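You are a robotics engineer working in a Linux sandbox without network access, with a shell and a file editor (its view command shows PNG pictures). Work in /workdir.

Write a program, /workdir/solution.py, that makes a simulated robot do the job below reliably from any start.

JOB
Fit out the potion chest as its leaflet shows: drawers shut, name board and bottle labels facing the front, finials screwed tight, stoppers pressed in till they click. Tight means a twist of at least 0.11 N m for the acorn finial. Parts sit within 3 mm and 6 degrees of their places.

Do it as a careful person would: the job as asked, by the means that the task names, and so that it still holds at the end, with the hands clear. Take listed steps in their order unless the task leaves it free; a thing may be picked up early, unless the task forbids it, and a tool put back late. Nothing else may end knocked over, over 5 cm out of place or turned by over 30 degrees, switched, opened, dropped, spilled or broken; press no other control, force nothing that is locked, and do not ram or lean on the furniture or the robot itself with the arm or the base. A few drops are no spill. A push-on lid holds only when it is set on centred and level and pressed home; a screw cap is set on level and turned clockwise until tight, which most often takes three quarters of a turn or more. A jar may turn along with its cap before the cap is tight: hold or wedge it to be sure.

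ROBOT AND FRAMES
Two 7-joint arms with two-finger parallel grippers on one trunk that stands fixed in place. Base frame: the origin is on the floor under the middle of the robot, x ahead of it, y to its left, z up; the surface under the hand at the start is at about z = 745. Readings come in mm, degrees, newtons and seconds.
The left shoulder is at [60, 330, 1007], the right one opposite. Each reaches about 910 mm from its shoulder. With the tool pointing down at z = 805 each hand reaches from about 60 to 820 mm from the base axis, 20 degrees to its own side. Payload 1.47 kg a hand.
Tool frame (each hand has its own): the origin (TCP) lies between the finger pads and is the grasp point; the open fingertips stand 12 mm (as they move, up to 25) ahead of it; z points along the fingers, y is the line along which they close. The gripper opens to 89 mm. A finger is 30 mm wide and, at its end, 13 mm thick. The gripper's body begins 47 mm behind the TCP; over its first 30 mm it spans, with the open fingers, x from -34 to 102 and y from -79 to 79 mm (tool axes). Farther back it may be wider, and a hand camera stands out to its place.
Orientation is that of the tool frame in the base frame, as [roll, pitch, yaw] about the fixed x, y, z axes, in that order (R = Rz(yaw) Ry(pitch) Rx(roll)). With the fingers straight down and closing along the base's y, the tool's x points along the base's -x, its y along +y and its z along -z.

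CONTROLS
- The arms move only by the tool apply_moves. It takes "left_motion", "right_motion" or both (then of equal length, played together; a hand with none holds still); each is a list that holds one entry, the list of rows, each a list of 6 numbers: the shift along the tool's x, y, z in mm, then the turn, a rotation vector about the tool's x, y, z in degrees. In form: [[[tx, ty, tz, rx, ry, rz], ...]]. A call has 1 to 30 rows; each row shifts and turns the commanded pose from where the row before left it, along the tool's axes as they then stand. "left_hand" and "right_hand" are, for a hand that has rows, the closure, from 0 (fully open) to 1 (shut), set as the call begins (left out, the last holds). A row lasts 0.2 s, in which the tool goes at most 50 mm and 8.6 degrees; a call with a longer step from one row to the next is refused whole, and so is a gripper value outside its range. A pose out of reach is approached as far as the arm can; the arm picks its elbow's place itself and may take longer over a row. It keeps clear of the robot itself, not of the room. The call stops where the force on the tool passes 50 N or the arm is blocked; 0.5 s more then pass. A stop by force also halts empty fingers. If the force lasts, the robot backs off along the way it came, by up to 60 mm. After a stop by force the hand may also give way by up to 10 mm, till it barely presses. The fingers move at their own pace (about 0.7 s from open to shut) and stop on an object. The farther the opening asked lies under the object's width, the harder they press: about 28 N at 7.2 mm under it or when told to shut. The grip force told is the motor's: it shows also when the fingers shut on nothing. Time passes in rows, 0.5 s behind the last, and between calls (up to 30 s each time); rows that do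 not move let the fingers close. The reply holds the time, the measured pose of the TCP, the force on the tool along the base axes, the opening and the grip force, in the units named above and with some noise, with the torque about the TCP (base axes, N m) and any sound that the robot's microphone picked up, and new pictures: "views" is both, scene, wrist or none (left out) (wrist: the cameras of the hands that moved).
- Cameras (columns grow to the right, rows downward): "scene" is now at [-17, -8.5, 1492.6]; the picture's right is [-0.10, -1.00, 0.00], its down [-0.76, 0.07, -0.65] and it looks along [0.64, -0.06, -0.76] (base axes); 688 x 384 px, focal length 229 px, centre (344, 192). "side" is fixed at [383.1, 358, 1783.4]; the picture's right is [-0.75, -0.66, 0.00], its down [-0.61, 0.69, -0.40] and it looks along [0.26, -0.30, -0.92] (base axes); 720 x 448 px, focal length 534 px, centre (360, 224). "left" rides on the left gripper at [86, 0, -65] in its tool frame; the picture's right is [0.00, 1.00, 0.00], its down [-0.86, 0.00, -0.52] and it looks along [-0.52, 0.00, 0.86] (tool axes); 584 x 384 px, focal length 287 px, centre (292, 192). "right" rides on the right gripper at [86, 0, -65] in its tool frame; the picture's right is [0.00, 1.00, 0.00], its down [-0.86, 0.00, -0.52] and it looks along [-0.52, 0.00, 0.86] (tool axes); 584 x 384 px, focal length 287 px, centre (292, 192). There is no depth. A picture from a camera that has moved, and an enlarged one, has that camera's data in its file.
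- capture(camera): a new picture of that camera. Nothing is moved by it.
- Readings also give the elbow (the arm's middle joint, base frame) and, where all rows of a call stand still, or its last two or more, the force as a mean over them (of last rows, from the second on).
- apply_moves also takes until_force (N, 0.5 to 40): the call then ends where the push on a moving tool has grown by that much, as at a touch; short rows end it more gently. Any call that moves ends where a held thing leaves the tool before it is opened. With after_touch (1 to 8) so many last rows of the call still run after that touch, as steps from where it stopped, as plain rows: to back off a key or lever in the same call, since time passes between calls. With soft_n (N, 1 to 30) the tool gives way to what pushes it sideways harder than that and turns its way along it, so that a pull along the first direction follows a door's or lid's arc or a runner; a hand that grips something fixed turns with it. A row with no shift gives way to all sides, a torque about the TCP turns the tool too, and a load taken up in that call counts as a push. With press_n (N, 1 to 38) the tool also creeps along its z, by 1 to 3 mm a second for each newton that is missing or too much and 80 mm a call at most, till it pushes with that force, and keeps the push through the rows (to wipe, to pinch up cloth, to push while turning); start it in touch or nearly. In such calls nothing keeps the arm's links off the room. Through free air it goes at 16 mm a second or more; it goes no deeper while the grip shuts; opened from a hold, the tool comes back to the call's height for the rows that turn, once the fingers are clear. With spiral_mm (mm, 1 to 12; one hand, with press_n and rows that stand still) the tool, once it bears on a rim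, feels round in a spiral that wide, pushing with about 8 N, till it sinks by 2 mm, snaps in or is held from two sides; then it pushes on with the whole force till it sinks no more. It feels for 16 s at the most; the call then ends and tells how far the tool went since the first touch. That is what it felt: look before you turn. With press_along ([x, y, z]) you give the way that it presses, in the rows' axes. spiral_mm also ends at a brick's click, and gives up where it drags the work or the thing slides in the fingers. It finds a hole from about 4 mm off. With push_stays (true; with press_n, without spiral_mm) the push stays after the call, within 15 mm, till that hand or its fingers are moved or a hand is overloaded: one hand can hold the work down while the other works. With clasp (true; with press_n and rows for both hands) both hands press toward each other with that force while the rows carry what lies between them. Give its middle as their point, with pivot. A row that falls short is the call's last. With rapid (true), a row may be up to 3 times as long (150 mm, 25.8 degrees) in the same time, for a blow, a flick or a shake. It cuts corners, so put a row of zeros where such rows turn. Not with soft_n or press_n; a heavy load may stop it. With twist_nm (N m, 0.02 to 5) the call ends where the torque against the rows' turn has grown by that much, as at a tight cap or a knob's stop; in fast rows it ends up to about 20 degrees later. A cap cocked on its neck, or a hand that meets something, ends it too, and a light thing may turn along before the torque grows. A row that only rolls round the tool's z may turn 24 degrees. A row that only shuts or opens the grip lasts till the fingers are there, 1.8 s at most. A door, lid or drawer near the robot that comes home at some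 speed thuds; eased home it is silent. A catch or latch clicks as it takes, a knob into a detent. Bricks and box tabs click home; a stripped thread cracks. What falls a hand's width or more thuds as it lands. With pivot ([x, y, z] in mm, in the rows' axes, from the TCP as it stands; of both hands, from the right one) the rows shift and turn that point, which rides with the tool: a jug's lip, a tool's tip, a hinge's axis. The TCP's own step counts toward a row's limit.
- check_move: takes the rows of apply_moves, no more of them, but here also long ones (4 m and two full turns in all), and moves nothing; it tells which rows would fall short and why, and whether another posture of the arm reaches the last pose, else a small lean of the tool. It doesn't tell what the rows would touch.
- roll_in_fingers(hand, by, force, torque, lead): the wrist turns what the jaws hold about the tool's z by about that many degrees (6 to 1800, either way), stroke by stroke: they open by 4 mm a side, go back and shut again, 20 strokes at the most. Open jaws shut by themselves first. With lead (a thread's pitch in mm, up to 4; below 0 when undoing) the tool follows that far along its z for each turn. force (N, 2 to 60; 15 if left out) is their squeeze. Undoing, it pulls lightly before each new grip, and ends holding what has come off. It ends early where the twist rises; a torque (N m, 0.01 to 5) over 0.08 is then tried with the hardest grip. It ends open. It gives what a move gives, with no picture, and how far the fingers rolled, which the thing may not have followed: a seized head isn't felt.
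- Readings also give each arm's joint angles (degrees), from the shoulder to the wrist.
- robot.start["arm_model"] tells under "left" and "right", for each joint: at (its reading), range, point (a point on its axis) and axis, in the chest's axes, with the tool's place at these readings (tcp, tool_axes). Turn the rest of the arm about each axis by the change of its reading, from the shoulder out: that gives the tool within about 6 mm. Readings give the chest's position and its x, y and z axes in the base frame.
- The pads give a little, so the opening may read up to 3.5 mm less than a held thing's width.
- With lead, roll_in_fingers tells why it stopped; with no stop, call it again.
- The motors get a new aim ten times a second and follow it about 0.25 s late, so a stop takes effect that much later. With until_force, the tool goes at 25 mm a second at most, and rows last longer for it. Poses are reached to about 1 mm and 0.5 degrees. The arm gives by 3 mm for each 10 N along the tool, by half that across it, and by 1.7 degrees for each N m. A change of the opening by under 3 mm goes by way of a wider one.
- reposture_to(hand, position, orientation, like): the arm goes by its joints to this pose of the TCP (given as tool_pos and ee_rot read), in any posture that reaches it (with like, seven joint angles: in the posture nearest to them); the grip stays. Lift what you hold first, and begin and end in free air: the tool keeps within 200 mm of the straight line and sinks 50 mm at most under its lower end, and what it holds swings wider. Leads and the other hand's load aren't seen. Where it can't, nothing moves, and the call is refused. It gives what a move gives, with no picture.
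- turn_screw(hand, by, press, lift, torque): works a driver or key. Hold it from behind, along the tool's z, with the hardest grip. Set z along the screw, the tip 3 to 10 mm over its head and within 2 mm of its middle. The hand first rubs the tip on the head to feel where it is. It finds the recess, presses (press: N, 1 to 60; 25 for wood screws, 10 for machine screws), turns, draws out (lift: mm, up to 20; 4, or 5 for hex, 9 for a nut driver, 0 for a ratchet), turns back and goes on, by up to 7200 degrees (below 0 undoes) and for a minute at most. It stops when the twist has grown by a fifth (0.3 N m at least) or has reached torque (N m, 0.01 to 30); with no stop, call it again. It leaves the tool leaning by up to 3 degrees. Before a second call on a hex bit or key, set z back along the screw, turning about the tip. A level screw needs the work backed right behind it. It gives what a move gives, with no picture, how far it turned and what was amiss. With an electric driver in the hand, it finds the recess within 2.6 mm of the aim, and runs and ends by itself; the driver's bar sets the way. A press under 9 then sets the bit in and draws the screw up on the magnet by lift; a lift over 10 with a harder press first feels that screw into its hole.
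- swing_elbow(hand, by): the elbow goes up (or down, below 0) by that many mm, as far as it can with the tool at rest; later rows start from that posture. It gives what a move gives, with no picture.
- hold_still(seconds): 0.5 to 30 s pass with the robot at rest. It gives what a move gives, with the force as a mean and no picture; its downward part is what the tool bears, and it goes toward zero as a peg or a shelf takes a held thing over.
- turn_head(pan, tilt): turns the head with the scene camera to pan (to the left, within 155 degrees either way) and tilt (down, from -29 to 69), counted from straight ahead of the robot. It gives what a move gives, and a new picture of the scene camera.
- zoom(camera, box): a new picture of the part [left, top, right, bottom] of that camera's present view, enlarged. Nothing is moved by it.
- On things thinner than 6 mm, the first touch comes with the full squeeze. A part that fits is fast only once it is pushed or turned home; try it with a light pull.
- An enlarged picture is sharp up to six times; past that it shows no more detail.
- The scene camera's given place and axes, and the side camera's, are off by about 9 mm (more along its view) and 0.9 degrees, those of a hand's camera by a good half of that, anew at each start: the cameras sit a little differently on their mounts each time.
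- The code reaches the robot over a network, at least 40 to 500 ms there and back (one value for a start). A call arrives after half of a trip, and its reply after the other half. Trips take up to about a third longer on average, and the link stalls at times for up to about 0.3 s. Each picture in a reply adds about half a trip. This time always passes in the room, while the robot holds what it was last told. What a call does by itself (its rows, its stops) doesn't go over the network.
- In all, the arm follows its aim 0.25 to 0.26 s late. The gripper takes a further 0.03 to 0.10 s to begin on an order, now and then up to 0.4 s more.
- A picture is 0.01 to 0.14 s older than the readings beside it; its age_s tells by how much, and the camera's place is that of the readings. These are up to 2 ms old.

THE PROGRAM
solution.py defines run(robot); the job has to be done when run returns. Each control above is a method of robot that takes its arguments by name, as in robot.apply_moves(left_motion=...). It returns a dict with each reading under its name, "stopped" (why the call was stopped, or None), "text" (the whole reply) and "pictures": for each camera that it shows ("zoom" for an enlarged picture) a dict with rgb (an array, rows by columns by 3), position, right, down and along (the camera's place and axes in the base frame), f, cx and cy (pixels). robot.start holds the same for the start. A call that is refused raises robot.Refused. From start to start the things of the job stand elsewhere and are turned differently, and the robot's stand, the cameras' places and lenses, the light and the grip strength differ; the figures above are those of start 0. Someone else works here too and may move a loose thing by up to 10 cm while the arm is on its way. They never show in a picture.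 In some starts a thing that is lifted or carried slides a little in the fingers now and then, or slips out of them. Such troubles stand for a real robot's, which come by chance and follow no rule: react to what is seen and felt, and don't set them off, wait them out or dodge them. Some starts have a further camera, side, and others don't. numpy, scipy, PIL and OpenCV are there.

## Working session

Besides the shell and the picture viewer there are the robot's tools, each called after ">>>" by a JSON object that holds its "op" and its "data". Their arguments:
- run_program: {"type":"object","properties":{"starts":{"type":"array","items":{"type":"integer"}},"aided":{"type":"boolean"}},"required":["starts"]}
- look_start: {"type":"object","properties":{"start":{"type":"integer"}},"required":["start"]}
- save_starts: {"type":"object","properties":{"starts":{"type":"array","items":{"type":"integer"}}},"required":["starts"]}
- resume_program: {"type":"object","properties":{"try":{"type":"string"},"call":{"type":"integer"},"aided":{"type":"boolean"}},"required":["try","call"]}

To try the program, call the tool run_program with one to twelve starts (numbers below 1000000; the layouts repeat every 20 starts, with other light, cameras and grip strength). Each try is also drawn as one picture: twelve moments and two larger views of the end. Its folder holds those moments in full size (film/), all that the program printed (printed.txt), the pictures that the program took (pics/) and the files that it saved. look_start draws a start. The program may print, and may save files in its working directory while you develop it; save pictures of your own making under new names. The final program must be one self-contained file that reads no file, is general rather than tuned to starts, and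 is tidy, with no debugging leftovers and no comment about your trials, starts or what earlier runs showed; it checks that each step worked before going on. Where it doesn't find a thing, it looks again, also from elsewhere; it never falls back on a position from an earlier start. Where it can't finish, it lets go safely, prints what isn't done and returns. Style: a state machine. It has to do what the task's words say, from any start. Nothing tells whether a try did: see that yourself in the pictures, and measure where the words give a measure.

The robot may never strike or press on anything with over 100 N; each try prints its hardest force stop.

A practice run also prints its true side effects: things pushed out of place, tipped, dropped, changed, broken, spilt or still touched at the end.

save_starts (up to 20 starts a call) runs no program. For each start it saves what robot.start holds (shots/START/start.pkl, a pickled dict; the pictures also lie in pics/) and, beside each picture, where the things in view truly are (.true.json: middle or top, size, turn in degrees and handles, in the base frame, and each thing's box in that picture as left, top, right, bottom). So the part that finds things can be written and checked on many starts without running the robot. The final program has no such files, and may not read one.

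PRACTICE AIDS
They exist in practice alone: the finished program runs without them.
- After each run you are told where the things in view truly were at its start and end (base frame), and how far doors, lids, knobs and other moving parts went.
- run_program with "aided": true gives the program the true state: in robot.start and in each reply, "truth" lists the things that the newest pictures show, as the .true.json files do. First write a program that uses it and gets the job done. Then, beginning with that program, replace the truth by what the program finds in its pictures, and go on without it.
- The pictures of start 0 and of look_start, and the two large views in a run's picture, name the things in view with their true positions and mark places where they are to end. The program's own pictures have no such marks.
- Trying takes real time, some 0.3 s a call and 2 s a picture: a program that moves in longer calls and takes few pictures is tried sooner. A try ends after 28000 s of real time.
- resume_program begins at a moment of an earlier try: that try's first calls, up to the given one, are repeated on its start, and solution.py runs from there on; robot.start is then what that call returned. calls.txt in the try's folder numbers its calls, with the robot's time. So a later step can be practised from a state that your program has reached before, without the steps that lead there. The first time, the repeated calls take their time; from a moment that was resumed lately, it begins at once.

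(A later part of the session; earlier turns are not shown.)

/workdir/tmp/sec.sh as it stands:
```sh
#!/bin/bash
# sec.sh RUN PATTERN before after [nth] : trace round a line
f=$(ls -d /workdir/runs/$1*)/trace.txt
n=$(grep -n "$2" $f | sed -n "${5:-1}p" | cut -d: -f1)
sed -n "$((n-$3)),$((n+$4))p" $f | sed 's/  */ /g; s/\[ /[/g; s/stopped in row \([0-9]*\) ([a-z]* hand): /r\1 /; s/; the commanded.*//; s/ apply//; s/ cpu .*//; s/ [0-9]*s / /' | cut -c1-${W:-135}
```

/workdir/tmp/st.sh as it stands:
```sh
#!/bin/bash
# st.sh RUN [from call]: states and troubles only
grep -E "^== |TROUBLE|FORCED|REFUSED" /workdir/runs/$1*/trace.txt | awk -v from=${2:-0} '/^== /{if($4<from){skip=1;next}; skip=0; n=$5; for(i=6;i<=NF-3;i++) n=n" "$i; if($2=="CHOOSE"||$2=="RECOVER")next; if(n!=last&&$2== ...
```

>>> {"op": "run_program", "data": {"starts": [121,123,124,125,128,129], "aided": true}}

```text
start 121: the program ran to its end; ended at 1771 s after 700 calls; force stops 1, the hardest at 53 N; side effects: none; picture: runs/037_start121/film.png
truly, at the start (base frame, mm): potion chest middle [514.0, -278.0, 854.0], turned -90.0 degrees; pink chest drawer middle [315.0, 18.0, 773.0], turned -90.0 degrees; cream chest drawer middle [315.0, -77.0, 773.0], turned -90.0 degrees; blue chest drawer middle [316.0, 113.0, 773.0], turned -90.0 degrees; potions name board middle [548.0, 12.0, 783.0], turned -90.0 degrees; purple potion bottle middle [448.0, 42.0, 789.0], turned -65.0 degrees; teal potion bottle middle [490.0, -37.0, 789.0], turned 173.0 degrees; orange potion bottle middle [489.0, 104.0, 789.0], turned -65.0 degrees; red potion bottle middle [407.0, -37.0, 789.0], turned -70.0 degrees; acorn finial middle [462.0, -111.0, 770.0], turned 153.0 degrees; acorn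 finial middle [517.0, -108.0, 770.0], turned 90.0 degrees; cork stopper middle [276.0, -187.0, 770.0], turned 90.0 degrees; cork stopper middle [276.0, -247.0, 770.0], turned 90.0 degrees; cork stopper middle [276.0, -307.0, 770.0], turned 90.0 degrees; cork stopper middle [275.0, -367.0, 770.0], turned 90.0 degrees; chest project board middle [412.0, -137.0, 755.0], turned -90.0 degrees
truly, at the end (base frame, mm): potion chest middle [515.0, -277.0, 854.0], turned -90.0 degrees; pink chest drawer middle [507.0, -211.0, 789.0], turned -90.0 degrees; cream chest drawer middle [507.0, -277.0, 789.0], turned -90.0 degrees; blue chest drawer middle [507.0, -344.0, 789.0], turned -90.0 degrees; potions name board middle [553.0, -278.0, 931.0], turned -90.0 degrees; purple potion bottle middle [501.0, -203.0, 853.0], turned -90.0 degrees; teal potion bottle middle [501.0, -252.0, 853.0], turned -90.0 degrees; orange potion bottle middle [501.0, -302.0, 853.0], turned -89.0 degrees; red potion bottle middle [501.0, -352.0, 853.0], turned -90.0 degrees; acorn finial middle [553.0, -180.0, 961.0], turned 113.0 degrees; acorn finial middle [553.0, -375.0, 961.0], turned 38.0 degrees; cork stopper middle [501.0, -203.0, 892.0], turned -122.0 degrees; cork stopper middle [501.0, -252.0, 892.0], turned -130.0 degrees; cork stopper middle [501.0, -302.0, 892.0], turned -138.0 degrees; cork stopper middle [455.0, -264.0, 768.0], turned 50.0 degrees; half moon middle [372.0, 503.0, 751.0], turned -65.0 degrees
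align: forced drop of right finial
grasp: the right finial is not between the fingers
align: forced drop of teal bottle
grasp: the fingers did not shut on the teal bottle as they should
check: the teal bottle does not sit in its place
press: forced loss
align: forced drop of red bottle's stopper
there is no way to fit the red bottle's stopper
not done: red bottle's stopper
real 1873 cpu 187 sim 1771 calls 700

start 123: the program ran to its end; ended at 861 s after 367 calls; force stops 0; side effects: none; picture: runs/037_start123/film.png
truly, at the start (base frame, mm): potion chest middle [574.0, -281.0, 854.0], turned -88.0 degrees; pink chest drawer middle [366.0, 8.0, 773.0], turned -88.0 degrees; cream chest drawer middle [368.0, -87.0, 773.0], turned -88.0 degrees; blue chest drawer middle [363.0, 103.0, 773.0], turned -88.0 degrees; potions name board middle [598.0, 10.0, 783.0], turned -88.0 degrees; purple potion bottle middle [495.0, 24.0, 789.0], turned 154.0 degrees; teal potion bottle middle [524.0, -32.0, 789.0], turned -118.0 degrees; orange potion bottle middle [520.0, 108.0, 789.0], turned -103.0 degrees; red potion bottle middle [460.0, -44.0, 789.0], turned -68.0 degrees; acorn finial middle [509.0, -125.0, 770.0], turned -73.0 degrees; acorn finial middle [572.0, -111.0, 770.0], turned 92.0 degrees; cork stopper middle [334.0, -198.0, 770.0], turned 92.0 degrees; cork stopper middle [336.0, -258.0, 770.0], turned 92.0 degrees; cork stopper middle [337.0, -318.0, 770.0], turned 92.0 degrees; cork stopper middle [339.0, -378.0, 770.0], turned 92.0 degrees; chest project board middle [467.0, -144.0, 755.0], turned -88.0 degrees
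truly, at the end (base frame, mm): potion chest middle [575.0, -281.0, 854.0], turned -88.0 degrees; pink chest drawer middle [565.0, -215.0, 789.0], turned -88.0 degrees; cream chest drawer middle [566.0, -282.0, 789.0], turned -88.0 degrees; blue chest drawer middle [568.0, -347.0, 789.0], turned -88.0 degrees; potions name board middle [613.0, -281.0, 931.0], turned -88.0 degrees; purple potion bottle middle [495.0, 24.0, 789.0], turned 154.0 degrees; teal potion bottle middle [524.0, -32.0, 789.0], turned -118.0 degrees; orange potion bottle middle [520.0, 108.0, 789.0], turned -103.0 degrees; red potion bottle middle [460.0, -44.0, 789.0], turned -68.0 degrees; acorn finial middle [470.0, -283.0, 770.0], turned 8.0 degrees; acorn finial middle [572.0, -111.0, 770.0], turned 92.0 degrees; cork stopper middle [334.0, -198.0, 770.0], turned 92.0 degrees; cork stopper middle [336.0, -258.0, 770.0], turned 92.0 degrees; cork stopper middle [337.0, -318.0, 770.0], turned 92.0 degrees; cork stopper middle [339.0, -378.0, 770.0], turned 92.0 degrees; sign letter a middle [337.0, 497.0, 751.0], turned -70.0 degrees
align: forced drop of left finial
grasp: the left finial is not between the fingers
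grasp: the left finial is not between the fingers
grasp: the left finial is not between the fingers
grasp: the left finial is not between the fingers
grasp: the left finial is not between the fingers
grasp: the left finial is not between the fingers
grasp: the left finial is not between the fingers
grasp: the left finial is not between the fingers
grasp: the left finial is not between the fingers
there is no way to fit the left finial
not done: left finial, right finial, purple bottle, teal bottle, orange bottle, red bottle, purple bottle's stopper, teal bottle's stopper, orange bottle's stopper, red bottle's stopper
real 868 cpu 91 sim 861 calls 367

start 124: the program ran to its end; ended at 1180 s after 506 calls; force stops 0; side effects: none; picture: runs/037_start124/film.png
truly, at the start (base frame, mm): potion chest middle [564.0, -203.0, 854.0], turned -89.0 degrees; pink chest drawer middle [360.0, 89.0, 773.0], turned -89.0 degrees; cream chest drawer middle [362.0, -6.0, 773.0], turned -89.0 degrees; blue chest drawer middle [359.0, 184.0, 773.0], turned -89.0 degrees; potions name board middle [593.0, 87.0, 783.0], turned -89.0 degrees; purple potion bottle middle [493.0, 116.0, 789.0], turned -64.0 degrees; teal potion bottle middle [518.0, 46.0, 789.0], turned -119.0 degrees; orange potion bottle middle [517.0, 186.0, 789.0], turned -104.0 degrees; red potion bottle middle [456.0, 48.0, 789.0], turned 29.0 degrees; acorn finial middle [489.0, -34.0, 770.0], turned 91.0 degrees; acorn finial middle [551.0, -26.0, 770.0], turned -79.0 degrees; cork stopper middle [325.0, -116.0, 770.0], turned 91.0 degrees; cork stopper middle [326.0, -176.0, 770.0], turned 91.0 degrees; cork stopper middle [327.0, -236.0, 770.0], turned 91.0 degrees; cork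 stopper middle [327.0, -296.0, 770.0], turned 91.0 degrees; chest project board middle [460.0, -65.0, 755.0], turned -89.0 degrees
truly, at the end (base frame, mm): potion chest middle [566.0, -203.0, 854.0], turned -89.0 degrees; pink chest drawer middle [556.0, -137.0, 789.0], turned -89.0 degrees; cream chest drawer middle [557.0, -203.0, 789.0], turned -89.0 degrees; blue chest drawer middle [558.0, -269.0, 789.0], turned -89.0 degrees; potions name board middle [603.0, -203.0, 931.0], turned -89.0 degrees; purple potion bottle middle [493.0, 116.0, 789.0], turned -64.0 degrees; teal potion bottle middle [519.0, 46.0, 789.0], turned -119.0 degrees; orange potion bottle middle [517.0, 186.0, 789.0], turned -104.0 degrees; red potion bottle middle [457.0, 48.0, 789.0], turned 29.0 degrees; acorn finial middle [602.0, -105.0, 961.0], turned -143.0 degrees; acorn finial middle [884.0, -304.0, 761.0], turned 31.0 degrees; cork stopper middle [325.0, -116.0, 770.0], turned 91.0 degrees; cork stopper middle [326.0, -176.0, 770.0], turned 91.0 degrees; cork stopper middle [327.0, -236.0, 770.0], turned 91.0 degrees; cork stopper middle [327.0, -296.0, 770.0], turned 91.0 degrees; purple t-shirt middle [481.0, -538.0, 783.0]
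align: forced drop of left finial
grasp: the left finial is not between the fingers
grasp: the left finial is not between the fingers
grasp: the right finial is not between the fingers
not found: right finial
not done: right finial, purple bottle, teal bottle, orange bottle, red bottle, purple bottle's stopper, teal bottle's stopper, orange bottle's stopper, red bottle's stopper
real 1211 cpu 100 sim 1180 calls 506

start 125: the program ran to its end; ended at 1065 s after 406 calls; force stops 0; side effects: none; picture: runs/037_start125/film.png
truly, at the start (base frame, mm): potion chest middle [566.0, -179.0, 854.0], turned -88.0 degrees; pink chest drawer middle [356.0, 110.0, 773.0], turned -88.0 degrees; cream chest drawer middle [359.0, 15.0, 773.0], turned -88.0 degrees; blue chest drawer middle [353.0, 205.0, 773.0], turned -88.0 degrees; potions name board middle [588.0, 112.0, 783.0], turned -88.0 degrees; purple potion bottle middle [506.0, 147.0, 789.0], turned -130.0 degrees; teal potion bottle middle [515.0, 70.0, 789.0], turned -118.0 degrees; orange potion bottle middle [510.0, 210.0, 789.0], turned -103.0 degrees; red potion bottle middle [450.0, 58.0, 789.0], turned -68.0 degrees; acorn finial middle [487.0, -11.0, 770.0], turned 92.0 degrees; acorn finial middle [562.0, -9.0, 770.0], turned 92.0 degrees; cork stopper middle [325.0, -97.0, 770.0], turned 92.0 degrees; cork stopper middle [327.0, -157.0, 770.0], turned 92.0 degrees; cork stopper middle [329.0, -216.0, 770.0], turned 92.0 degrees; cork stopper middle [331.0, -276.0, 770.0], turned 92.0 degrees; chest project board middle [458.0, -42.0, 755.0], turned -88.0 degrees
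truly, at the end (base frame, mm): potion chest middle [541.0, -180.0, 854.0], turned -86.0 degrees; pink chest drawer middle [528.0, -115.0, 789.0], turned -86.0 degrees; cream chest drawer middle [533.0, -180.0, 789.0], turned -86.0 degrees; blue chest drawer middle [537.0, -247.0, 789.0], turned -86.0 degrees; potions name board middle [579.0, -178.0, 931.0], turned -86.0 degrees; purple potion bottle middle [506.0, 147.0, 789.0], turned -130.0 degrees; teal potion bottle middle [515.0, 70.0, 789.0], turned -118.0 degrees; orange potion bottle middle [510.0, 210.0, 789.0], turned -103.0 degrees; red potion bottle middle [450.0, 58.0, 789.0], turned -68.0 degrees; acorn finial middle [652.0, -109.0, 757.0], turned 179.0 degrees; acorn finial middle [586.0, -275.0, 961.0], turned 76.0 degrees; cork stopper middle [325.0, -97.0, 770.0], turned 92.0 degrees; cork stopper middle [327.0, -157.0, 770.0], turned 92.0 degrees; cork stopper middle [329.0, -217.0, 770.0], turned 92.0 degrees; cork stopper middle [331.0, -276.0, 770.0], turned 92.0 degrees; purple t-shirt middle [481.0, -538.0, 783.0]
grasp: the left finial is not between the fingers
align: forced drop of right finial
grasp: the fingers did not shut on the right finial as they should
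there is no way to fit the left finial
not done: left finial, purple bottle, teal bottle, orange bottle, red bottle, purple bottle's stopper, teal bottle's stopper, orange bottle's stopper, red bottle's stopper
real 1244 cpu 144 sim 1065 calls 406

start 128: the program ran to its end; ended at 941 s after 428 calls; force stops 0; side effects: none; picture: runs/037_start128/film.png
truly, at the start (base frame, mm): potion chest middle [520.0, -80.0, 854.0], turned -90.0 degrees; pink chest drawer middle [320.0, 215.0, 773.0], turned -90.0 degrees; cream chest drawer middle [320.0, 120.0, 773.0], turned -90.0 degrees; blue chest drawer middle [320.0, 310.0, 773.0], turned -90.0 degrees; potions name board middle [552.0, 210.0, 783.0], turned -90.0 degrees; purple potion bottle middle [452.0, 240.0, 789.0], turned -65.0 degrees; teal potion bottle middle [477.0, 170.0, 789.0], turned -120.0 degrees; orange potion bottle middle [477.0, 310.0, 789.0], turned -105.0 degrees; red potion bottle middle [406.0, 172.0, 789.0], turned 50.0 degrees; acorn finial middle [447.0, 90.0, 770.0], turned 90.0 degrees; acorn finial middle [509.0, 82.0, 770.0], turned 140.0 degrees; cork stopper middle [282.0, 10.0, 770.0], turned 90.0 degrees; cork stopper middle [282.0, -50.0, 770.0], turned 90.0 degrees; cork stopper middle [282.0, -110.0, 770.0], turned 90.0 degrees; cork stopper middle [282.0, -170.0, 770.0], turned 90.0 degrees; chest project board middle [417.0, 60.0, 755.0], turned -90.0 degrees
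truly, at the end (base frame, mm): potion chest middle [520.0, -80.0, 854.0], turned -90.0 degrees; pink chest drawer middle [512.0, -14.0, 789.0], turned -90.0 degrees; cream chest drawer middle [512.0, -80.0, 789.0], turned -90.0 degrees; blue chest drawer middle [512.0, -146.0, 789.0], turned -90.0 degrees; potions name board middle [558.0, -80.0, 931.0], turned -90.0 degrees; purple potion bottle middle [452.0, 240.0, 789.0], turned -65.0 degrees; teal potion bottle middle [477.0, 170.0, 789.0], turned -120.0 degrees; orange potion bottle middle [477.0, 310.0, 789.0], turned -105.0 degrees; red potion bottle middle [406.0, 172.0, 789.0], turned 50.0 degrees; acorn finial middle [417.0, -100.0, 770.0], turned 38.0 degrees; acorn finial middle [509.0, 82.0, 770.0], turned 140.0 degrees; cork stopper middle [282.0, 10.0, 770.0], turned 90.0 degrees; cork stopper middle [282.0, -50.0, 770.0], turned 90.0 degrees; cork stopper middle [282.0, -110.0, 770.0], turned 90.0 degrees; cork stopper middle [282.0, -170.0, 770.0], turned 90.0 degrees; folded green t-shirt middle [407.0, 505.0, 776.0], turned -89.0 degrees
align: forced drop of left finial
grasp: the left finial is not between the fingers
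grasp: the left finial is not between the fingers
grasp: the left finial is not between the fingers
grasp: the left finial is not between the fingers
grasp: the left finial is not between the fingers
grasp: the left finial is not between the fingers
grasp: the left finial is not between the fingers
grasp: the left finial is not between the fingers
there is no way to fit the left finial
not done: left finial, right finial, purple bottle, teal bottle, orange bottle, red bottle, purple bottle's stopper, teal bottle's stopper, orange bottle's stopper, red bottle's stopper
real 992 cpu 113 sim 941 calls 428

start 129: the program ran to its end; ended at 1191 s after 431 calls; force stops 0; side effects: none; picture: runs/037_start129/film.png
truly, at the start (base frame, mm): potion chest middle [568.0, -196.0, 854.0], turned -88.0 degrees; pink chest drawer middle [359.0, 93.0, 773.0], turned -88.0 degrees; cream chest drawer middle [362.0, -2.0, 773.0], turned -88.0 degrees; blue chest drawer middle [357.0, 188.0, 773.0], turned -88.0 degrees; potions name board middle [592.0, 95.0, 783.0], turned -88.0 degrees; purple potion bottle middle [491.0, 122.0, 789.0], turned -63.0 degrees; teal potion bottle middle [518.0, 53.0, 789.0], turned -118.0 degrees; orange potion bottle middle [514.0, 192.0, 789.0], turned -103.0 degrees; red potion bottle middle [451.0, 60.0, 789.0], turned 119.0 degrees; acorn finial middle [503.0, -42.0, 770.0], turned -163.0 degrees; acorn finial middle [565.0, -26.0, 770.0], turned 92.0 degrees; cork stopper middle [327.0, -113.0, 770.0], turned 92.0 degrees; cork stopper middle [329.0, -173.0, 770.0], turned 92.0 degrees; cork stopper middle [331.0, -233.0, 770.0], turned 92.0 degrees; cork stopper middle [332.0, -293.0, 770.0], turned 92.0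 degrees; chest project board middle [461.0, -59.0, 755.0], turned -88.0 degrees
truly, at the end (base frame, mm): potion chest middle [570.0, -195.0, 854.0], turned -89.0 degrees; pink chest drawer middle [560.0, -129.0, 789.0], turned -88.0 degrees; cream chest drawer middle [562.0, -195.0, 789.0], turned -89.0 degrees; blue chest drawer middle [563.0, -261.0, 789.0], turned -89.0 degrees; potions name board middle [608.0, -195.0, 931.0], turned -89.0 degrees; purple potion bottle middle [554.0, -120.0, 853.0], turned -89.0 degrees; teal potion bottle middle [486.0, 37.0, 789.0], turned -106.0 degrees; orange potion bottle middle [514.0, 192.0, 789.0], turned -103.0 degrees; red potion bottle middle [451.0, 60.0, 789.0], turned 119.0 degrees; acorn finial middle [606.0, -97.0, 961.0], turned -56.0 degrees; acorn finial middle [611.0, -292.0, 961.0], turned 39.0 degrees; cork stopper middle [328.0, -113.0, 770.0], turned 92.0 degrees; cork stopper middle [329.0, -173.0, 770.0], turned 92.0 degrees; cork stopper middle [331.0, -233.0, 770.0], turned 92.0 degrees; cork stopper middle [332.0, -293.0, 770.0], turned 92.0 degrees; purple t-shirt middle [481.0, -538.0, 783.0]
align: forced drop of right finial
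align: forced drop of teal bottle
there is no way to fit the teal bottle
not done: teal bottle, orange bottle, red bottle, purple bottle's stopper, teal bottle's stopper, orange bottle's stopper, red bottle's stopper
real 1392 cpu 117 sim 1191 calls 431
```

```bash
cd /workdir; for r in 121 123 124 125 128 129; do echo "--- $r"; tmp/st.sh 037_start$r 170 | cut -c1-900; done
```

```text
--- 121

[name board] APP172r GRA LIF ALI SLO CHE 
[left finial] APP208r GRA <FORCED SPARE left finial [ 0. 0. 41.36] 0 False> LIF ALI INS APP232r GRA SCR CHE 
[right finial] APP248r GRA LIF <FORCED DROP right finial> SEA APP274r GRA <TROUBLE the right finial is not between the fingers> SEA APP285r GRA LIF ALI INS SCR CHE 
[purple bottle] APP314r GRA LIF ALI INS CHE 
[teal bottle] APP338l GRA LIF <FORCED DROP teal bottle> SEA APP361r GRA LIF SET APP382l GRA <TROUBLE the fingers did not shut on the teal bottle as they should> SEA APP410r GRA LIF SET APP429r APP433r GRA LIF ALI INS CHE <TROUBLE the teal bottle does not sit in its place> APP458r GRA LIF ALI INS CHE 
[orange bottle] APP491r GRA <FORCED SPARE orange bottle [-5.86 10.15 83.37] 34 True> LIF SET APP510l GRA LIF ALI INS CHE 
[red bottle] APP535r GRA LIF ALI INS CHE 
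[purple bottle's stopper] APP563r GRA <FORCED SPARE purple bottle's stopper [ 0. 0. 41.95] 0 False> LIF ALI INS PRE CHE 
[teal bottle's stopper] APP587r GRA LIF ALI INS PRE CHE 
[orange bottle's stopper] APP610r GRA LIF ALI INS SEA APP636r GRA PRE CHE 
[red bottle's stopper] APP650r GRA LIF <FORCED DROP red bottle's stopper> SEA GIV FIN 
--- 123
CHE 
[name board] APP175r GRA LIF ALI SLO CHE 
[left finial] APP212r GRA LIF <FORCED DROP left finial> SEA APP233r GRA LIF SET APP248r GRA LIF SET <260 REFUSED reposture_to it found no way there; nothing moved> APP267r GRA <TROUBLE the left finial is not between the fingers> SEA APP278r GRA <TROUBLE the left finial is not between the fingers> SEA APP289r GRA <TROUBLE the left finial is not between the fingers> SEA APP300r GRA <TROUBLE the left finial is not between the fingers> SEA APP311r GRA <TROUBLE the left finial is not between the fingers> SEA APP322r GRA <TROUBLE the left finial is not between the fingers> SEA APP333r GRA <TROUBLE the left finial is not between the fingers> SEA APP344r GRA <TROUBLE the left finial is not between the fingers> SEA APP355r GRA <TROUBLE the left finial is not between the fingers> SEA GIV FIN 
--- 124

[name board] APP171r GRA LIF ALI SLO CHE 
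[left finial] APP209r GRA LIF <FORCED DROP left finial> SEA APP231r GRA LIF SET APP250r GRA LIF SET <262 REFUSED reposture_to it found no way there; nothing moved> APP269r GRA <TROUBLE the left finial is not between the fingers> SEA APP280r GRA <TROUBLE the left finial is not between the fingers> SEA APP291r GRA LIF ALI INS SCR CHE 
[right finial] APP320r GRA <FORCED SPARE right finial [ 0. 6.91 40.27] 18 False> LIF ALI INS APP351r GRA <TROUBLE the right finial is not between the fingers> SEA GIV FIN 
--- 125
CHE 
[name board] APP173r GRA LIF ALI SLO CHE 
[left finial] APP210r GRA <FORCED SPARE left finial [ 0. 13.57 38.11] 18 False> LIF ALI INS APP236r GRA <TROUBLE the left finial is not between the fingers> SEA 
[right finial] APP289r GRA LIF <FORCED DROP right finial> SEA APP312r GRA <TROUBLE the fingers did not shut on the right finial as they should> SEA APP326r GRA LIF SET <339 REFUSED reposture_to it found no way there; nothing moved> APP346r GRA LIF ALI INS SCR CHE 
[chest] APP377r GRA DRA APP388r GRA DRA 
[left finial] APP399r GIV FIN 
--- 128
CHE 
[name board] APP177r GRA LIF ALI SLO CHE 
[left finial] APP214l GRA LIF <FORCED DROP left finial> SEA APP234l APP237l GRA LIF SET APP256r GRA LIF SET APP274r GRA <TROUBLE the left finial is not between the fingers> SEA APP293r GRA <TROUBLE the left finial is not between the fingers> SEA APP312r GRA <TROUBLE the left finial is not between the fingers> SEA APP331r GRA <TROUBLE the left finial is not between the fingers> SEA APP350r GRA <TROUBLE the left finial is not between the fingers> SEA APP369r GRA <TROUBLE the left finial is not between the fingers> SEA APP388r GRA <TROUBLE the left finial is not between the fingers> SEA APP407r GRA <TROUBLE the left finial is not between the fingers> SEA GIV FIN 
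--- 129

[name board] APP172r GRA LIF ALI SLO CHE 
[left finial] APP211r GRA <FORCED SPARE left finial [ 0. -6.91 40.27] 18 False> LIF ALI INS APP236r GRA SCR CHE 
[right finial] APP251r GRA LIF <FORCED DROP right finial> SEA APP273r GRA LIF UNL SEA APP294l GRA LIF SET <308 REFUSED reposture_to it found no way there; nothing moved> APP315r GRA LIF ALI INS SCR CHE 
[purple bottle] APP342r GRA <FORCED SPARE purple bottle [ 0. -11.72 83.37] 34 False> LIF ALI INS CHE 
[teal bottle] APP372l GRA LIF <FORCED DROP teal bottle> SEA APP396r APP399r APP402r APP405r APP408r APP411r APP414r APP417r APP420r APP423r APP426r GIV FIN 
```

```bash
cd /workdir; cat src/f_parts.py src/i_plans.py
```

```text
# --------------------------------------------------------------------- parts

LEANS = (0, 18, -18, 34, -34)


class Kind(Enum):
    CHEST = auto()
    DRAWER = auto()
    NAME_BOARD = auto()
    FINIAL = auto()
    BOTTLE = auto()
    STOPPER = auto()


@dataclass(eq=False)
class Grasp:
    """A way to hold a part: the tool's pose in the part's axes, and the width between the pads."""
    tool: np.ndarray
    width: float
    rough: bool = False     # whether the part may turn as the fingers shut

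    @property
    def lean(self):
        return 180 - tilt_of(self.tool)


@dataclass(eq=False, kw_only=True)
class Part(Body):
    """A loose thing and its part in the job."""
    name: str
    kind: Kind
    grasps: list                    # the best first
    spares: list = ()               # grasps for taking it out of a tight place
    period: int = 360               # its outline, without label or knob, repeats after this turn
    seat: np.ndarray = None         # its place, in the chest's axes
    way: tuple = (0, 0, 1)          # the direction from the seat out of the chest
    entry: float = 0.0              # how far out along the way it first meets the chest
    short: float = 0.0              # how far out along the way the hand that brings it stops
    waist: float = None             # the height at which it is pinched to stand it up again
    host: Body = None               # the part that it sits in
    seen: bool = False
    in_chest: np.ndarray = None     # its pose in the chest's axes, while the chest bears it
    done: bool = False
    tries: int = 0

    @property
    def round(self):
        return self.kind in (Kind.FINIAL, Kind.STOPPER)

    @property
    def fallen(self):
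        return tilt_of(self.where) > 45

    @property
    def seated(self):
        """Whether it is all the way in, and straight; sideways its seat holds it."""
        off = apply(self.in_chest, self.shape.middle) - apply(self.seat, self.shape.middle)
        angle = tilt_of(self.in_chest) if self.round else length(rotation_of(self.in_chest))
        return abs(off @ self.way) < 2.7 and length(off) < 4 and angle < 4.5

    @property
    def seats(self):
        """The poses in which it may be seated; a stopper's keep the hand's camera in front of the name board."""
        angles = (0, 10, -10, 20, 30, -30, -20, 60, -60)
        return [spun(self.seat, angle) for angle in angles] if self.host else self.spins(self.seat)

    def spins(self, where):
        """The poses that cannot be told from this one."""
        return [spun(where, angle) for angle in (range(0, 360, 30) if self.round and tilt_of(where) < 45 else [0])]

    def spin_towards(self, where):
        """Takes, of the poses with the same outline, the one nearest to this."""
        spins = (spun(self.where, angle) for angle in range(0, 360, self.period))
        self.where = min(spins, key=lambda spin: length(difference(spin, where)[1]))

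    def rightings(self):
        """Grasps of the part on its side, from above, by which a hand that leans far over can stand it up."""
        down = unit(-self.where[2, :3] * (1, 1, 0))
        depth, width = (self.shape.corners @ down).max(), np.ptp(self.shape.corners @ np.cross(down, UP))
        yaw, grasps = np.degrees(np.arctan2(down[1], down[0])), []
        for lean in (80, 70, 90, 60) if self.kind is Kind.STOPPER else (60, 50, 70, 90):
            bite = (depth - 1.5 - FINGER_HALF * np.cos(np.radians(lean))) / np.sin(np.radians(lean))
            for turn, side in ((0, -1), (180, 1)):
                grasps += pinches(self.waist * UP, width, min(bite, 10), [yaw + turn], [side * lean])
        return grasps

    def scoops(self):
        """Rough grasps of the part on its side, also end to end, to take it out of a tight place."""
        corners, grasps = apply(self.where, self.shape.corners) - self.middle, []
        heading = np.degrees(np.arctan2(self.where[1, 2], self.where[0, 2]))
        for turns in ((0, 180, 90, -90), (30, -30, 150, -150, 60, -60, 120, -120) if self.round else ()):
            for lean, turn in product(LEANS, turns):
                tool, shift, angle = pointing_down(self.middle, heading + turn, lean), lean / 5, np.radians(abs(lean))
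                width = np.ptp(corners @ tool[:3, 1])
                bite = (-corners[:, 2].min() - 2 - (FINGER_HALF - abs(shift)) * np.sin(angle)) / np.cos(angle)
                grasps.append(Grasp(inverse(self.where) @ tool @ pose((-shift, 0, bite - fingertip_reach(width))), width, True))
        return grasps

    def out(self, seat, distance):
        """The pose at a distance out from a seat, along the part's way."""
        return seat @ pose(distance * np.array(self.way))

    def stops(self, seat):
        """Where the part waits with the chest in its hand's view, where it is lined up, and where its hand stops."""
        lookout = raised(self.out(seat, self.entry + 10), 85 if self.kind is Kind.DRAWER else 15)
        return [lookout, self.out(seat, self.entry + 4), self.out(seat, self.short)]


def pinches(point, width, bite, yaws, leans=(0,)):
    """Grasps of a point of a part, with the fingertips reaching past it by bite."""
    back = pose((0, 0, bite - fingertip_reach(width)))
    return [Grasp(pointing_down(point, yaw, lean) @ back, width) for lean in leans for yaw in yaws]


def leaning_pinches(height, width, bite, yaws):
    """Grasps of a point on a part's axis by a hand that leans and shifts away from what is near."""
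    return [Grasp(grasp.tool @ pose((shift, 0, 0)), width) for shift, lean in product((0, 7, -7), LEANS)
            for grasp in pinches(height * UP, width, bite, yaws, [lean])]


def chest_part():
    grasps = [grasp for lean in (0, 15, -15, 50, -50) for yaws, width in (((0, 180), 17.9), ((-90, 90), 21.0))
              for x in (POST_X, -POST_X) for grasp in pinches((x, POST_Y, 146 - abs(lean) / 3), width, 10, yaws, [lean])]
    return Part(chest_shape(), name="chest", kind=Kind.CHEST, grasps=grasps)


def kit_parts():
    """The parts in the order in which the leaflet fits them."""
    drawers = [Part(drawer_shape(colour), name=f"{colour} drawer", kind=Kind.DRAWER, period=180,
                    grasps=pinches((0, -30, 25), 55.7, 10.5, [-90]) + pinches((0, -29, 25), 55.7, 10.5, [90], [-15]),
                    spares=pinches((0, -40, 33), 5.6, 10, (0, 180)) + pinches((0, 39.3, 33), 7, 10, (0, 180)),
                    seat=pose((bay * BAY_PITCH, BAY_BACK - DRAWER_HALF[1], BAY_FLOOR + 0.4)),
                    way=(0, -1, 0), entry=BAY_BACK - BAY_FRONT, short=38)
               for bay, colour in enumerate(("pink", "cream", "blue"), -1)]
    name_board = Part(name_board_shape(), name="name board", kind=Kind.NAME_BOARD, period=180,
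                      grasps=[grasp for lean in (0, 15, -15) for x, z in ((0, 43), (30, 41), (-30, 41), (50, 38), (-50, 38))
                              for grasp in pinches((x, 0, z), 4.9, 10, (0, 180), [lean])],
                      seat=pose((0, POST_Y, SLOT_FLOOR)), entry=POST_TOP - SLOT_FLOOR)
    finials = [Part(finial_shape(), name=f"{name} finial", kind=Kind.FINIAL,
                    grasps=pinches((0, 0, 11), 25.5, 4.5, [-90]),
                    spares=leaning_pinches(13, 25.5, 4, [-90]) + leaning_pinches(19, 24.5, 2.5, [-90]),
                    seat=pose((x, POST_Y, POST_TOP)), entry=STUD_TOP - POST_TOP, short=7, waist=17)
               for name, x in (("left", -STUD_X), ("right", STUD_X))]
    bottles = [Part(bottle_shape(colour), name=f"{colour} bottle", kind=Kind.BOTTLE, period=period,
                    grasps=pinches((0, 0, 66), 19.6, 10, (-90, -80, -100, -70, -110), (0, 12)),
                    spares=leaning_pinches(66, 19.6, 4, range(0, 360, 30)),
                    seat=pose((x, SOCKET_Y, SOCKET_FLOOR)), entry=CHEST_TOP - SOCKET_FLOOR, waist=38)
               for (colour, (_, _, x)), period in zip(BOTTLES.items(), (90, 15, 60, 180))]
    stoppers = [Part(stopper_shape(), name=f"{bottle.name}'s stopper", kind=Kind.STOPPER, host=bottle,
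                     grasps=pinches((0, 0, 18), 21, 5, [-90]),
                     spares=leaning_pinches(18, 21, 4, [-90]) + leaning_pinches(18, 20.5, 1, [-90]),
                     seat=raised(bottle.seat, BOTTLE_HEIGHT - PLUG_LENGTH), entry=PLUG_LENGTH, waist=18)
                for bottle in bottles]
    return drawers + [name_board] + finials + bottles + stoppers


# --------------------------------------------------------------------- plans

HOVER = 78.0
DRAG_COST = 2.0
SPARE_OPENING = 8.0
MOST_TRIES = 12


@dataclass
class Plan:
    """Which hand takes a thing and by which grasp, and where it brings it."""
    hand: Hand
    grasp: Grasp
    start: np.ndarray
    seat: np.ndarray = None         # in the chest's axes
    spot: np.ndarray = None         # instead of the seat, a pose on the board


def effort(scene, hand, stops, opening, points):
    """What it costs a hand to go straight from each tool pose to the next; infinite where it cannot."""
    wrists, room = [], np.inf
    for tool in stops[::-1]:
        room = min(room, clearance(scene, tool, opening, points))
        joints = hand.posture(tool) if room >= 1 else None
        if joints is None:
            return np.inf
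        wrists.append(joints[6])
        room = min(room, arm_room(scene, hand, joints, points))
    passed = [tool for first, last in zip(stops, stops[1:]) for tool in between(first, last, 15, 5)[:-1]]
    room = min([room] + [clearance(scene, tool, opening, points) for tool in passed])
    if room < 1 or np.ptp(wrists) > 60:
        return np.inf
    return max(12 - room, 0) / 8 + (np.abs(wrists).max() / 200) ** 4 + max(hand.stretch(stops[0]) - 560, 0) / 150


def taking(scene, hand, grasp, where, points):
    """The effort of taking a thing from a pose, or of setting it down there."""
    tool = where @ grasp.tool
    return effort(scene, hand, [raised(tool, HOVER), tool], grasp.width + SPARE_OPENING, points)


def seating(scene, hand, grasp, part, seat, points):
    """The effort of bringing a part to its seat."""
    stops = [stop @ grasp.tool for stop in part.stops(scene.chest.where @ seat)]
    return effort(scene, hand, stops, grasp.width + SPARE_OPENING, points)


def easiest(poses, cost):
    """The lowest cost among the poses, and its pose."""
    return min(((cost(where), where) for where in poses), key=lambda entry: entry[0])


def ways_to_take(scene, hands, part, points):
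    """Each way to take a thing, the easiest first: its cost, the hand, the grasp and the thing's pose."""
    starts = part.spins(part.where)
    if part.host and part.in_chest is not None:
        starts = [upright(part.where[:3, 3], yaw_of(scene.chest.where @ seat)) for seat in part.seats]
    for grasps in (part.rightings(), part.scoops()) if part.fallen else (part.grasps, part.spares):
        ways = [(rank / max(20, 2 * len(grasps)) + taking(scene, hand, grasp, start, points), hand, grasp, start)
                for hand, (rank, grasp), start in product(hands, enumerate(grasps), starts)]
        ways = sorted((way for way in ways if way[0] < np.inf), key=lambda way: way[0])
        if ways:
            break
    return ways


def free_spots(scene, near, room, *but):
    """Points on the board with this much room all round, the nearest first."""
    points = scene.obstacles(*but)[::3, :2]
    grid = apply(scene.board.where, [(u, v, 0) for u, v in product(range(-260, 261, 20), range(-120, 121, 20))])
    return [spot for spot in sorted(grid, key=lambda spot: length(spot[:2] - near[:2]))
            if np.linalg.norm(points - spot[:2], axis=1).min() > room]


def plan_relay(scene, part, starters, finishers, rest, near):
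    """A plan to put a part, as it rests at a pose, on a free spot near a point, where one of the finishers can take it."""
    points, middle = scene.obstacles(part), apply(rest, part.shape.middle)
    rest = pose(-np.r_[middle[:2], scene.ground(middle)]) @ rest
    radius = np.linalg.norm(apply(rest, part.shape.corners)[:, :2], axis=1).max()

    def can(hand, grasp, where):
        return hand.at_ease(raised(where @ grasp.tool, HOVER)) and taking(scene, hand, grasp, where, points) < 2.5

    places = chain(*(free_spots(scene, near, radius + room, part)[:120:2] for room in (30, 10)))
    for point, yaw in product(places, range(0, 360, 30)):
        spot = upright(point, yaw) @ rest
        if any(can(hand, grasp, spin) for hand, grasp in finishers for spin in part.spins(spot)):
            for _, hand, grasp, where in starters[:12]:
                if can(hand, grasp, spot):
                    return Plan(hand, grasp, where, spot=spot)
    return None


def plan_part(scene, hands, part):
    """The easiest way to bring a part to its seat, or else to a spot from which it can be brought there."""
    points = scene.obstacles(part)
    holder = next((hand for hand in hands if hand.load is part), None)
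    starters = [(0.0, holder, holder.grasp, part.where)] if holder else ways_to_take(scene, hands, part, points)

    @lru_cache(maxsize=None)
    def seat_by(hand, grasp):
        unusual = all(length(difference(grasp.tool, usual.tool)[1]) > 25 for usual in part.grasps)
        if grasp.rough or unusual and part.kind is not Kind.STOPPER:
            return np.inf, None
        return easiest(part.seats, lambda seat: seating(scene, hand, grasp, part, seat, points))

    def stands(grasp):
        """Whether the gripper stays clear of the board as it stands the part up."""
        return not grasp.rough and lowest(grasp.tool, gripper_boxes(grasp.width)) > 1

    direct = [(first + second, Plan(hand, grasp, where, seat=seat)) for first, hand, grasp, where in starters
              for second, seat in [seat_by(hand, grasp)] if second < np.inf]
    if direct or not starters:
        return min(direct, key=lambda entry: entry[0], default=(0, None))[1]

    standers = [starter for starter in starters if stands(starter[2])]
    finishers = [(hand, grasp) for grasp in part.grasps for hand in hands if seat_by(hand, grasp)[0] < np.inf][:4]
    plan = standers and plan_relay(scene, part, standers, finishers, upright(scene.board.where[:3, 3]), scene.chest.middle)
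    if plan or not part.fallen:
        return plan or None
    finishers = [(hand, grasp) for grasp in part.rightings() for hand in hands
                 if stands(grasp) or seat_by(hand, grasp)[0] < np.inf][:4]
    return plan_relay(scene, part, starters, finishers, scene.resting(part, part.where), part.middle)


def plan_aside(scene, hands, part):
    """A loose thing that can be moved out of a part's way, best one that frees it, and the plan for that."""
    near = [other for other in scene.things(part, scene.chest, *scene.fittings())
            if other.kind is not Kind.NAME_BOARD and length(other.middle - part.middle) < 130]
    away = part.middle + 220 * unit(scene.board.middle - part.middle)
    for other in sorted(near, key=lambda other: (not ways_to_take(scene, hands, part, scene.obstacles(part, other)),
                                                 length(other.middle - part.middle))):
        starters = ways_to_take(scene, hands, other, scene.obstacles(other))
        plan = plan_relay(scene, other, starters, [starter[1:3] for starter in starters[:2]],
                          scene.resting(other, other.where), away)
        if plan:
            return other, plan
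    return part, None


def plan_push(scene, hands, part):
    """The easiest way to push a drawer home by its knob, with the shut fingers."""
    seat, points = scene.chest.where @ part.seat, scene.obstacles(part)
    knob = (0, -DRAWER_HALF[1] - KNOB_LENGTH - 15, KNOB_HEIGHT)
    start = part.out(seat, part.short + 12)
    ways = [(rank + effort(scene, hand, [stop @ push.tool for stop in (raised(start, HOVER), start, seat)], 0, points),
             Plan(hand, push, start, seat=part.seat))
            for rank, hand in enumerate(hands) for push in pinches(knob, 0, 7, [-90]) + pinches(knob, 0, 7, [90], [-15])]
    cost, plan = min(ways, key=lambda way: way[0])
    if cost == np.inf:
        raise Trouble(f"there is no room to shut the {part.name}")
    return plan


def handovers(part, hands, where, ways, can):
    """The cost of a part changing hands with the chest at a pose; infinite where no hand can get to its seat."""
    seats = [where @ seat for seat in part.seats[::3]]

    def brings(hand, grasp):
        return any(all(can(hand, stop @ grasp.tool) for stop in part.stops(seat)) for seat in seats)

    if any(brings(hand, grasp) for hand, grasp in {(hand, grasp) for _, hand, grasp, _ in ways}):
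        return 0.0
    if any(brings(hand, grasp) for grasp, hand in product(part.grasps, hands)):
        return 4.0 if part.kind in (Kind.NAME_BOARD, Kind.STOPPER) else 1.0
    return np.inf


def chest_cost(hands, where, takers, can):
    """The cost of fitting out the chest at a pose; once the drawers are in, it may be dragged again."""
    costs = {part: handovers(part, hands, where, ways, can) for part, ways in takers.items()}
    drawers = [cost for part, cost in costs.items() if part.kind is Kind.DRAWER]
    others = sum(cost for part, cost in costs.items() if part.kind is not Kind.DRAWER)
    return sum(drawers) + min(others, DRAG_COST) if drawers else others


def drawer_room(scene, where, points):
    """The room before the chest at a pose for the drawers that are still to be brought in."""
    drawers = [part for part in scene.parts if part.kind is Kind.DRAWER and part.in_chest is None]
    return min((gap(part.out(where @ part.seat, part.entry + 6), bounds(part.shape), points) for part in drawers), default=np.inf)


def leaves_room(scene, where, takers, dearer):
    """Whether the chest, fitted out at a pose, makes it no more than so much dearer to take the parts that lie about."""
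    points = apply(where, np.vstack([scene.chest.shape.cloud] + [apply(part.seat, part.shape.corners) for part in scene.parts]))
    return all(any(taking(scene, hand, grasp, start, points) < cost + dearer for cost, hand, grasp, start in ways)
               for ways in takers.values() if ways)


def drag_path(scene, goal):
    return [scene.chest.where] + between(scene.chest.where, goal, 6, 3)


def plan_drag(scene, hands, goal, points):
    """The hand and grasp that drag the chest farthest towards a pose, or None where its way is not clear."""
    path, outline = drag_path(scene, goal)[::-1][::3][::-1], bounds(scene.chest.shape)
    least = min(8, gap(scene.chest.where, outline, points) - 1)
    if any(gap(where, outline, points) < least for where in path):
        return None
    fitted = np.vstack([points] + [apply(part.where, part.shape.cloud) for part in scene.fittings()])
    options = []
    for cost, hand, grasp, _ in ways_to_take(scene, hands, scene.chest, fitted):
        reached, wrist = 0, None
        for where in path:
            joints = hand.posture(where @ grasp.tool)
            if joints is None or abs(joints[6] - (wrist or joints[6])) > 40 or taking(scene, hand, grasp, where, points) > 3:
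                break
            reached, wrist = reached + 1, joints[6]
        if reached > 0.3 * len(path):
            may_tip = abs(grasp.tool[0, 1]) > 0.5       # the pads do not face the chest's front and back
            options.append((cost - reached + 100 * may_tip, Plan(hand, grasp, scene.chest.where, spot=path[reached - 1])))
    return min(options, key=lambda entry: entry[0])[1] if options else None


def plan_chest(scene, hands, must=False):
    """A plan to drag the chest to where it is easier to fit out, or None where it had better stay.

    A drag ends a few mm off its goal, so more is asked of a goal than of the place where the chest stands.
    """
    chest, riders = scene.chest, scene.fittings()
    if chest.tries >= MOST_TRIES:
        return None
    points = scene.obstacles(chest, *riders)
    loose = [part for part in scene.parts if part.seen and part not in riders]
    takers = {part: ways_to_take(scene, hands, part, scene.obstacles(chest, *riders, *loose[:index + 1]))
              for index, part in enumerate(loose)}
    fit_to_stay = not must and drawer_room(scene, chest.where, points) > 3 and leaves_room(scene, chest.where, takers, 1.1)
    staying = chest_cost(hands, chest.where, takers, Hand.reaches) if fit_to_stay else np.inf
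    if staying <= DRAG_COST:
        return None
    options = []
    for u, v, yaw in product(range(-100, 221, 20), range(-50, 111, 15), (0, 15, -15, 30, -30)):
        where = scene.board.where @ upright((u, v, 0), yaw)
        shift, turn = difference(chest.where, where)
        if (length(shift) > 15 or length(turn) > 10) and min(gap(where, bounds(chest.shape), points),
                                                             drawer_room(scene, where, points)) > 12:
            toil = DRAG_COST + length(shift) / 300 + length(turn) / 200 + abs(yaw) / 100
            options.append((toil + chest_cost(hands, where, takers, Hand.at_ease), where))
    options = sorted((option for option in options if option[0] < staying), key=lambda option: option[0])
    plans = (plan_drag(scene, hands, where, points) for dearer in (0.05, 1.1) for _, where in options
             if leaves_room(scene, where, takers, dearer))
    return next((plan for plan in plans if plan), None)


def make_room(scene, hands, part):
    """For a part that cannot be fitted as things stand: what to move, the chest or a neighbour, and the plan for that."""
    free_of_chest = ways_to_take(scene, hands, part, scene.obstacles(part, scene.chest, *scene.fittings()))
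    drag = free_of_chest and plan_chest(scene, hands, must=True)
    return (scene.chest, drag) if drag else plan_aside(scene, hands, part)


def plan_rest(scene, hand):
    """A plan to put what a hand holds on a free spot nearby, the same way up as it was taken."""
    part, way = hand.load, (hand, hand.grasp)
    plan = plan_relay(scene, part, [(0.0, *way, part.where)], [way], scene.resting(part, hand.origin), part.middle)
    if not plan:
        raise Trouble(f"there is no room to set the {part.name} down")
    return plan
```

```bash
cd /workdir; W=175 tmp/sec.sh 037_start123 "== APPROACH call 248" 2 62; ls runs/037_start123* ; ls runs/037_start123*/pics | sed -n 60,130p | tr '\n' ' '
```

```text
248 r [365.2 -66.2 860.4] F [0.4 -0.7 0.2] w 33.8 J7 -58.9 
== CHOOSE call 248 left finial right
== APPROACH call 248 left finial right
249 r [365.2 -66.2 860.4] F [0.5 0.4 0.3] w 33.8 J7 -58.9 
250 repos r [362.4 -55.8 863.5] F [0.4 0.3 0.1] w 33.8 J7 -33.9 
251 capture right 
 fit left finial 1.51 [-0.35 0. 0.49] [-0. -0.02 0. ] @ [364.43 -66.03 767.11] 9.6
== GRASP call 251 left finial right
252 r [362.5 -55.8 862.4] F [-0.5 -0.6 -1.4] w 33.8 J7 -33.9 
253 r [362.9 -56.1 785.3] F [-1.1 -0.3 -0.2] w 33.8 J7 -29.3 3.0 
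254 capture right [('acorn finial', [365.0, -67.0, 766.0], -169.0, 93)] 
 fit left finial 1.14 [0.05 0. -0.41] [0. 1.56 -0. ] @ [364.55 -66.42 767.11] 8.0
255 r [362.5 -55.5 784.4] F [-0.5 0.3 0.1] w 33.8 J7 -29.5 
256 r [363. -55.9 784.3] F [0.1 0.5 0.1] w 33.8 J7 -29.3 
257 r [362.9 -55.8 784.2] F [-0.1 -0.6 0.6] w 23.9 J7 -29.3 
== LIFT call 257 left finial right
258 r [363.1 -55.5 861.9] F [0.5 0. -0.8] w 23.9 J7 -33.3 12 
259 capture right [('acorn finial', [365.0, -67.0, 843.0], -170.0, 93)] 
 fit left finial 1.00 [-0.02 0.48 0.83] [0.03 -0.01 0. ] @ [364.58 -65.51 844.03] 8.0
 fit left finial 1.00 [-0.21 5.06 -11.06] [0.85 0.2 -0.1 ] @ [366.02 -77.31 839.45] 7.8
 hold [0.95 -0.01 0. ] [-0. 0.03 -0.01] true-est [-0.81 0.21 1.66] 93 90
== SET_DOWN call 259 left finial right
260 REFUSED reposture_to it found no way there; nothing moved
261 r [444. -214. 857.5] F [0.2 0.6 0.2] w 23.9 J7 90.5 10 
262 r [462.4 -268.7 859. ] F [-0.6 0.7 -1. ] w 23.9 J7 144.6 10 
263 capture right [('acorn finial', [471.0, -284.0, 848.0], 8.0, 3)] 
 fit left finial 0.93 [-0.12 0.43 0.75] [0.01 0. 0. ] @ [471.01 -283.77 849.79] -149.8
 fit left finial 1.27 [-0.19 0.53 -1.28] [4.29 -0.36 0.34] @ [471.1 -283.82 847.77] -149.4
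 hold [-0.84 -0.19 1.1 ] [0.11 4.29 -0.47] true-est [0.25 0.18 -0.03] 3 4
264 r [462.7 -269.4 788.5] F [0.9 0.5 -0.9] w 23.9 J7 151.4 3.0 
265 r [461.8 -269.2 784.4] F [-1.3 -0.1 0.6] w 23.9 J7 152.0 3.0 ['r7 TOUCH
266 r [462. -268.9 784.4] F [0.3 -0.3 -0.2] w 33.0 J7 152.0 
267 r [461.5 -269.1 862.4] F [0. -0.1 0.4] w 33.0 J7 141.5 
== CHOOSE call 267 left finial right
== APPROACH call 267 left finial right
268 r [461.9 -269.2 862.4] F [0.2 -0.7 0.1] w 39.4 J7 141.6 
269 repos r [470.3 -283.5 863.8] F [1. -0.4 -0.3] w 39.4 J7 6.1 
270 capture right 
 fit left finial 1.50 [1.45 0.71 -0. ] [0. 0. 3.21] @ [469.71 -282.53 770.61] 93.4
== GRASP call 270 left finial right
271 r [469.9 -282.2 863.9] F [0.1 0.4 0.3] w 39.4 J7 6.3 
272 r [470. -282. 784.7] F [0.1 -0.1 -0.1] w 39.4 J7 5.8 3.0 
273 capture right [('acorn finial', [470.0, -283.0, 770.0], 8.0, 0)] 
 fit left finial 0.00 [0. -0. 0.] [0. 0. 0.] @ [469.71 -282.53 770.61] 90.2
 TROUBLE the left finial is not between the fingers
== RECOVER call 273 left finial right
274 r [470.1 -282.3 784.9] F [0.5 -0.3 -1.2] w 51.4 J7 5.8 
275 r [469.9 -282.2 845.1] F [-0.2 -0.3 0.1] w 51.4 J7 6.2 12 
== CHOOSE call 275 left finial right
== SEARCH call 275 left finial right
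276 r [469.8 -282.2 845. ] F [0.8 -0.5 0.1] w 88.6 J7 6.2 
277 repos r [356.6 -255.4 937.7] F [0.1 0.5 -0.3] w 88.6 J7 -140.5 
278 capture right 
 fit left finial 1.62 [-0.22 0.36 -0. ] [-0. 0. 2.36] @ [468.86 -282.41 770.61] 2.4
== CHOOSE call 278 left finial right
== APPROACH call 278 left finial right
279 r [356.8 -255.4 937.7] F [0. -0.2 0.5] w 39.6 J7 -140.4 
280 repos r [468.7 -282.6 863.7] F [0.8 -1.1 0.2] w 39.6 J7 4.2 
281 capture right 
 fit left finial 1.46 [-0.01 -0.95 -0. ] [0. 0. 2.42] @ [469.81 -282.38 770.61] 94.8
== GRASP call 281 left finial right
282 r [469.9 -282.1 862.8] F [0.3 0.8 0.2] w 39.6 J7 4.2 
283 r [469.9 -281.9 784.8] F [0.5 -0.2 0. ] w 39.6 J7 5.3 3.0 
284 capture right [('acorn finial', [470.0, -283.0, 770.0], 8.0, 0)] 
 fit left finial 0.00 [0. -0. 0.] [0. 0. 0.] @ [469.81 -282.38 770.61] 92.4
calls.txt
film
film.png
log.pkl
pics
printed.txt
solution.py
states.pkl
trace.txt
129_right.png 132_right.json 132_right.png 135_right.json 135_right.png 152_right.json 152_right.png 158_left.json 158_left.png 161_left.json 161_left.png 165_left.json 165_left.png 167_left.json 167_left.png 178_right.json 178_right.png 181_right.json 181_right.png 186_right.json 186_right.png 189_right.json 189_right.png 192_right.json 192_right.png 210_right.json 210_right.png 215_right.json 215_right.png 219_right.json 219_right.png 222_right.json 222_right.png 226_right.json 226_right.png 227_scene.json 227_scene.png 228_zoom.json 228_zoom.png 231_right.json 231_right.png 232_scene.json 232_scene.png 233_zoom.json 233_zoom.png 238_scene.json 238_scene.png 239_zoom.json 239_zoom.png 242_scene.json 242_scene.png 243_zoom.json 243_zoom.png 248_right.json 248_right.png 252_right.json 252_right.png 255_right.json 255_right.png 261_right.json 261_right.png 270_right.json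 270_right.png 274_right.json 274_right.png 277_right.json 277_right.png 280_right.json 280_right.png 282_right.json 282_right.png 
```

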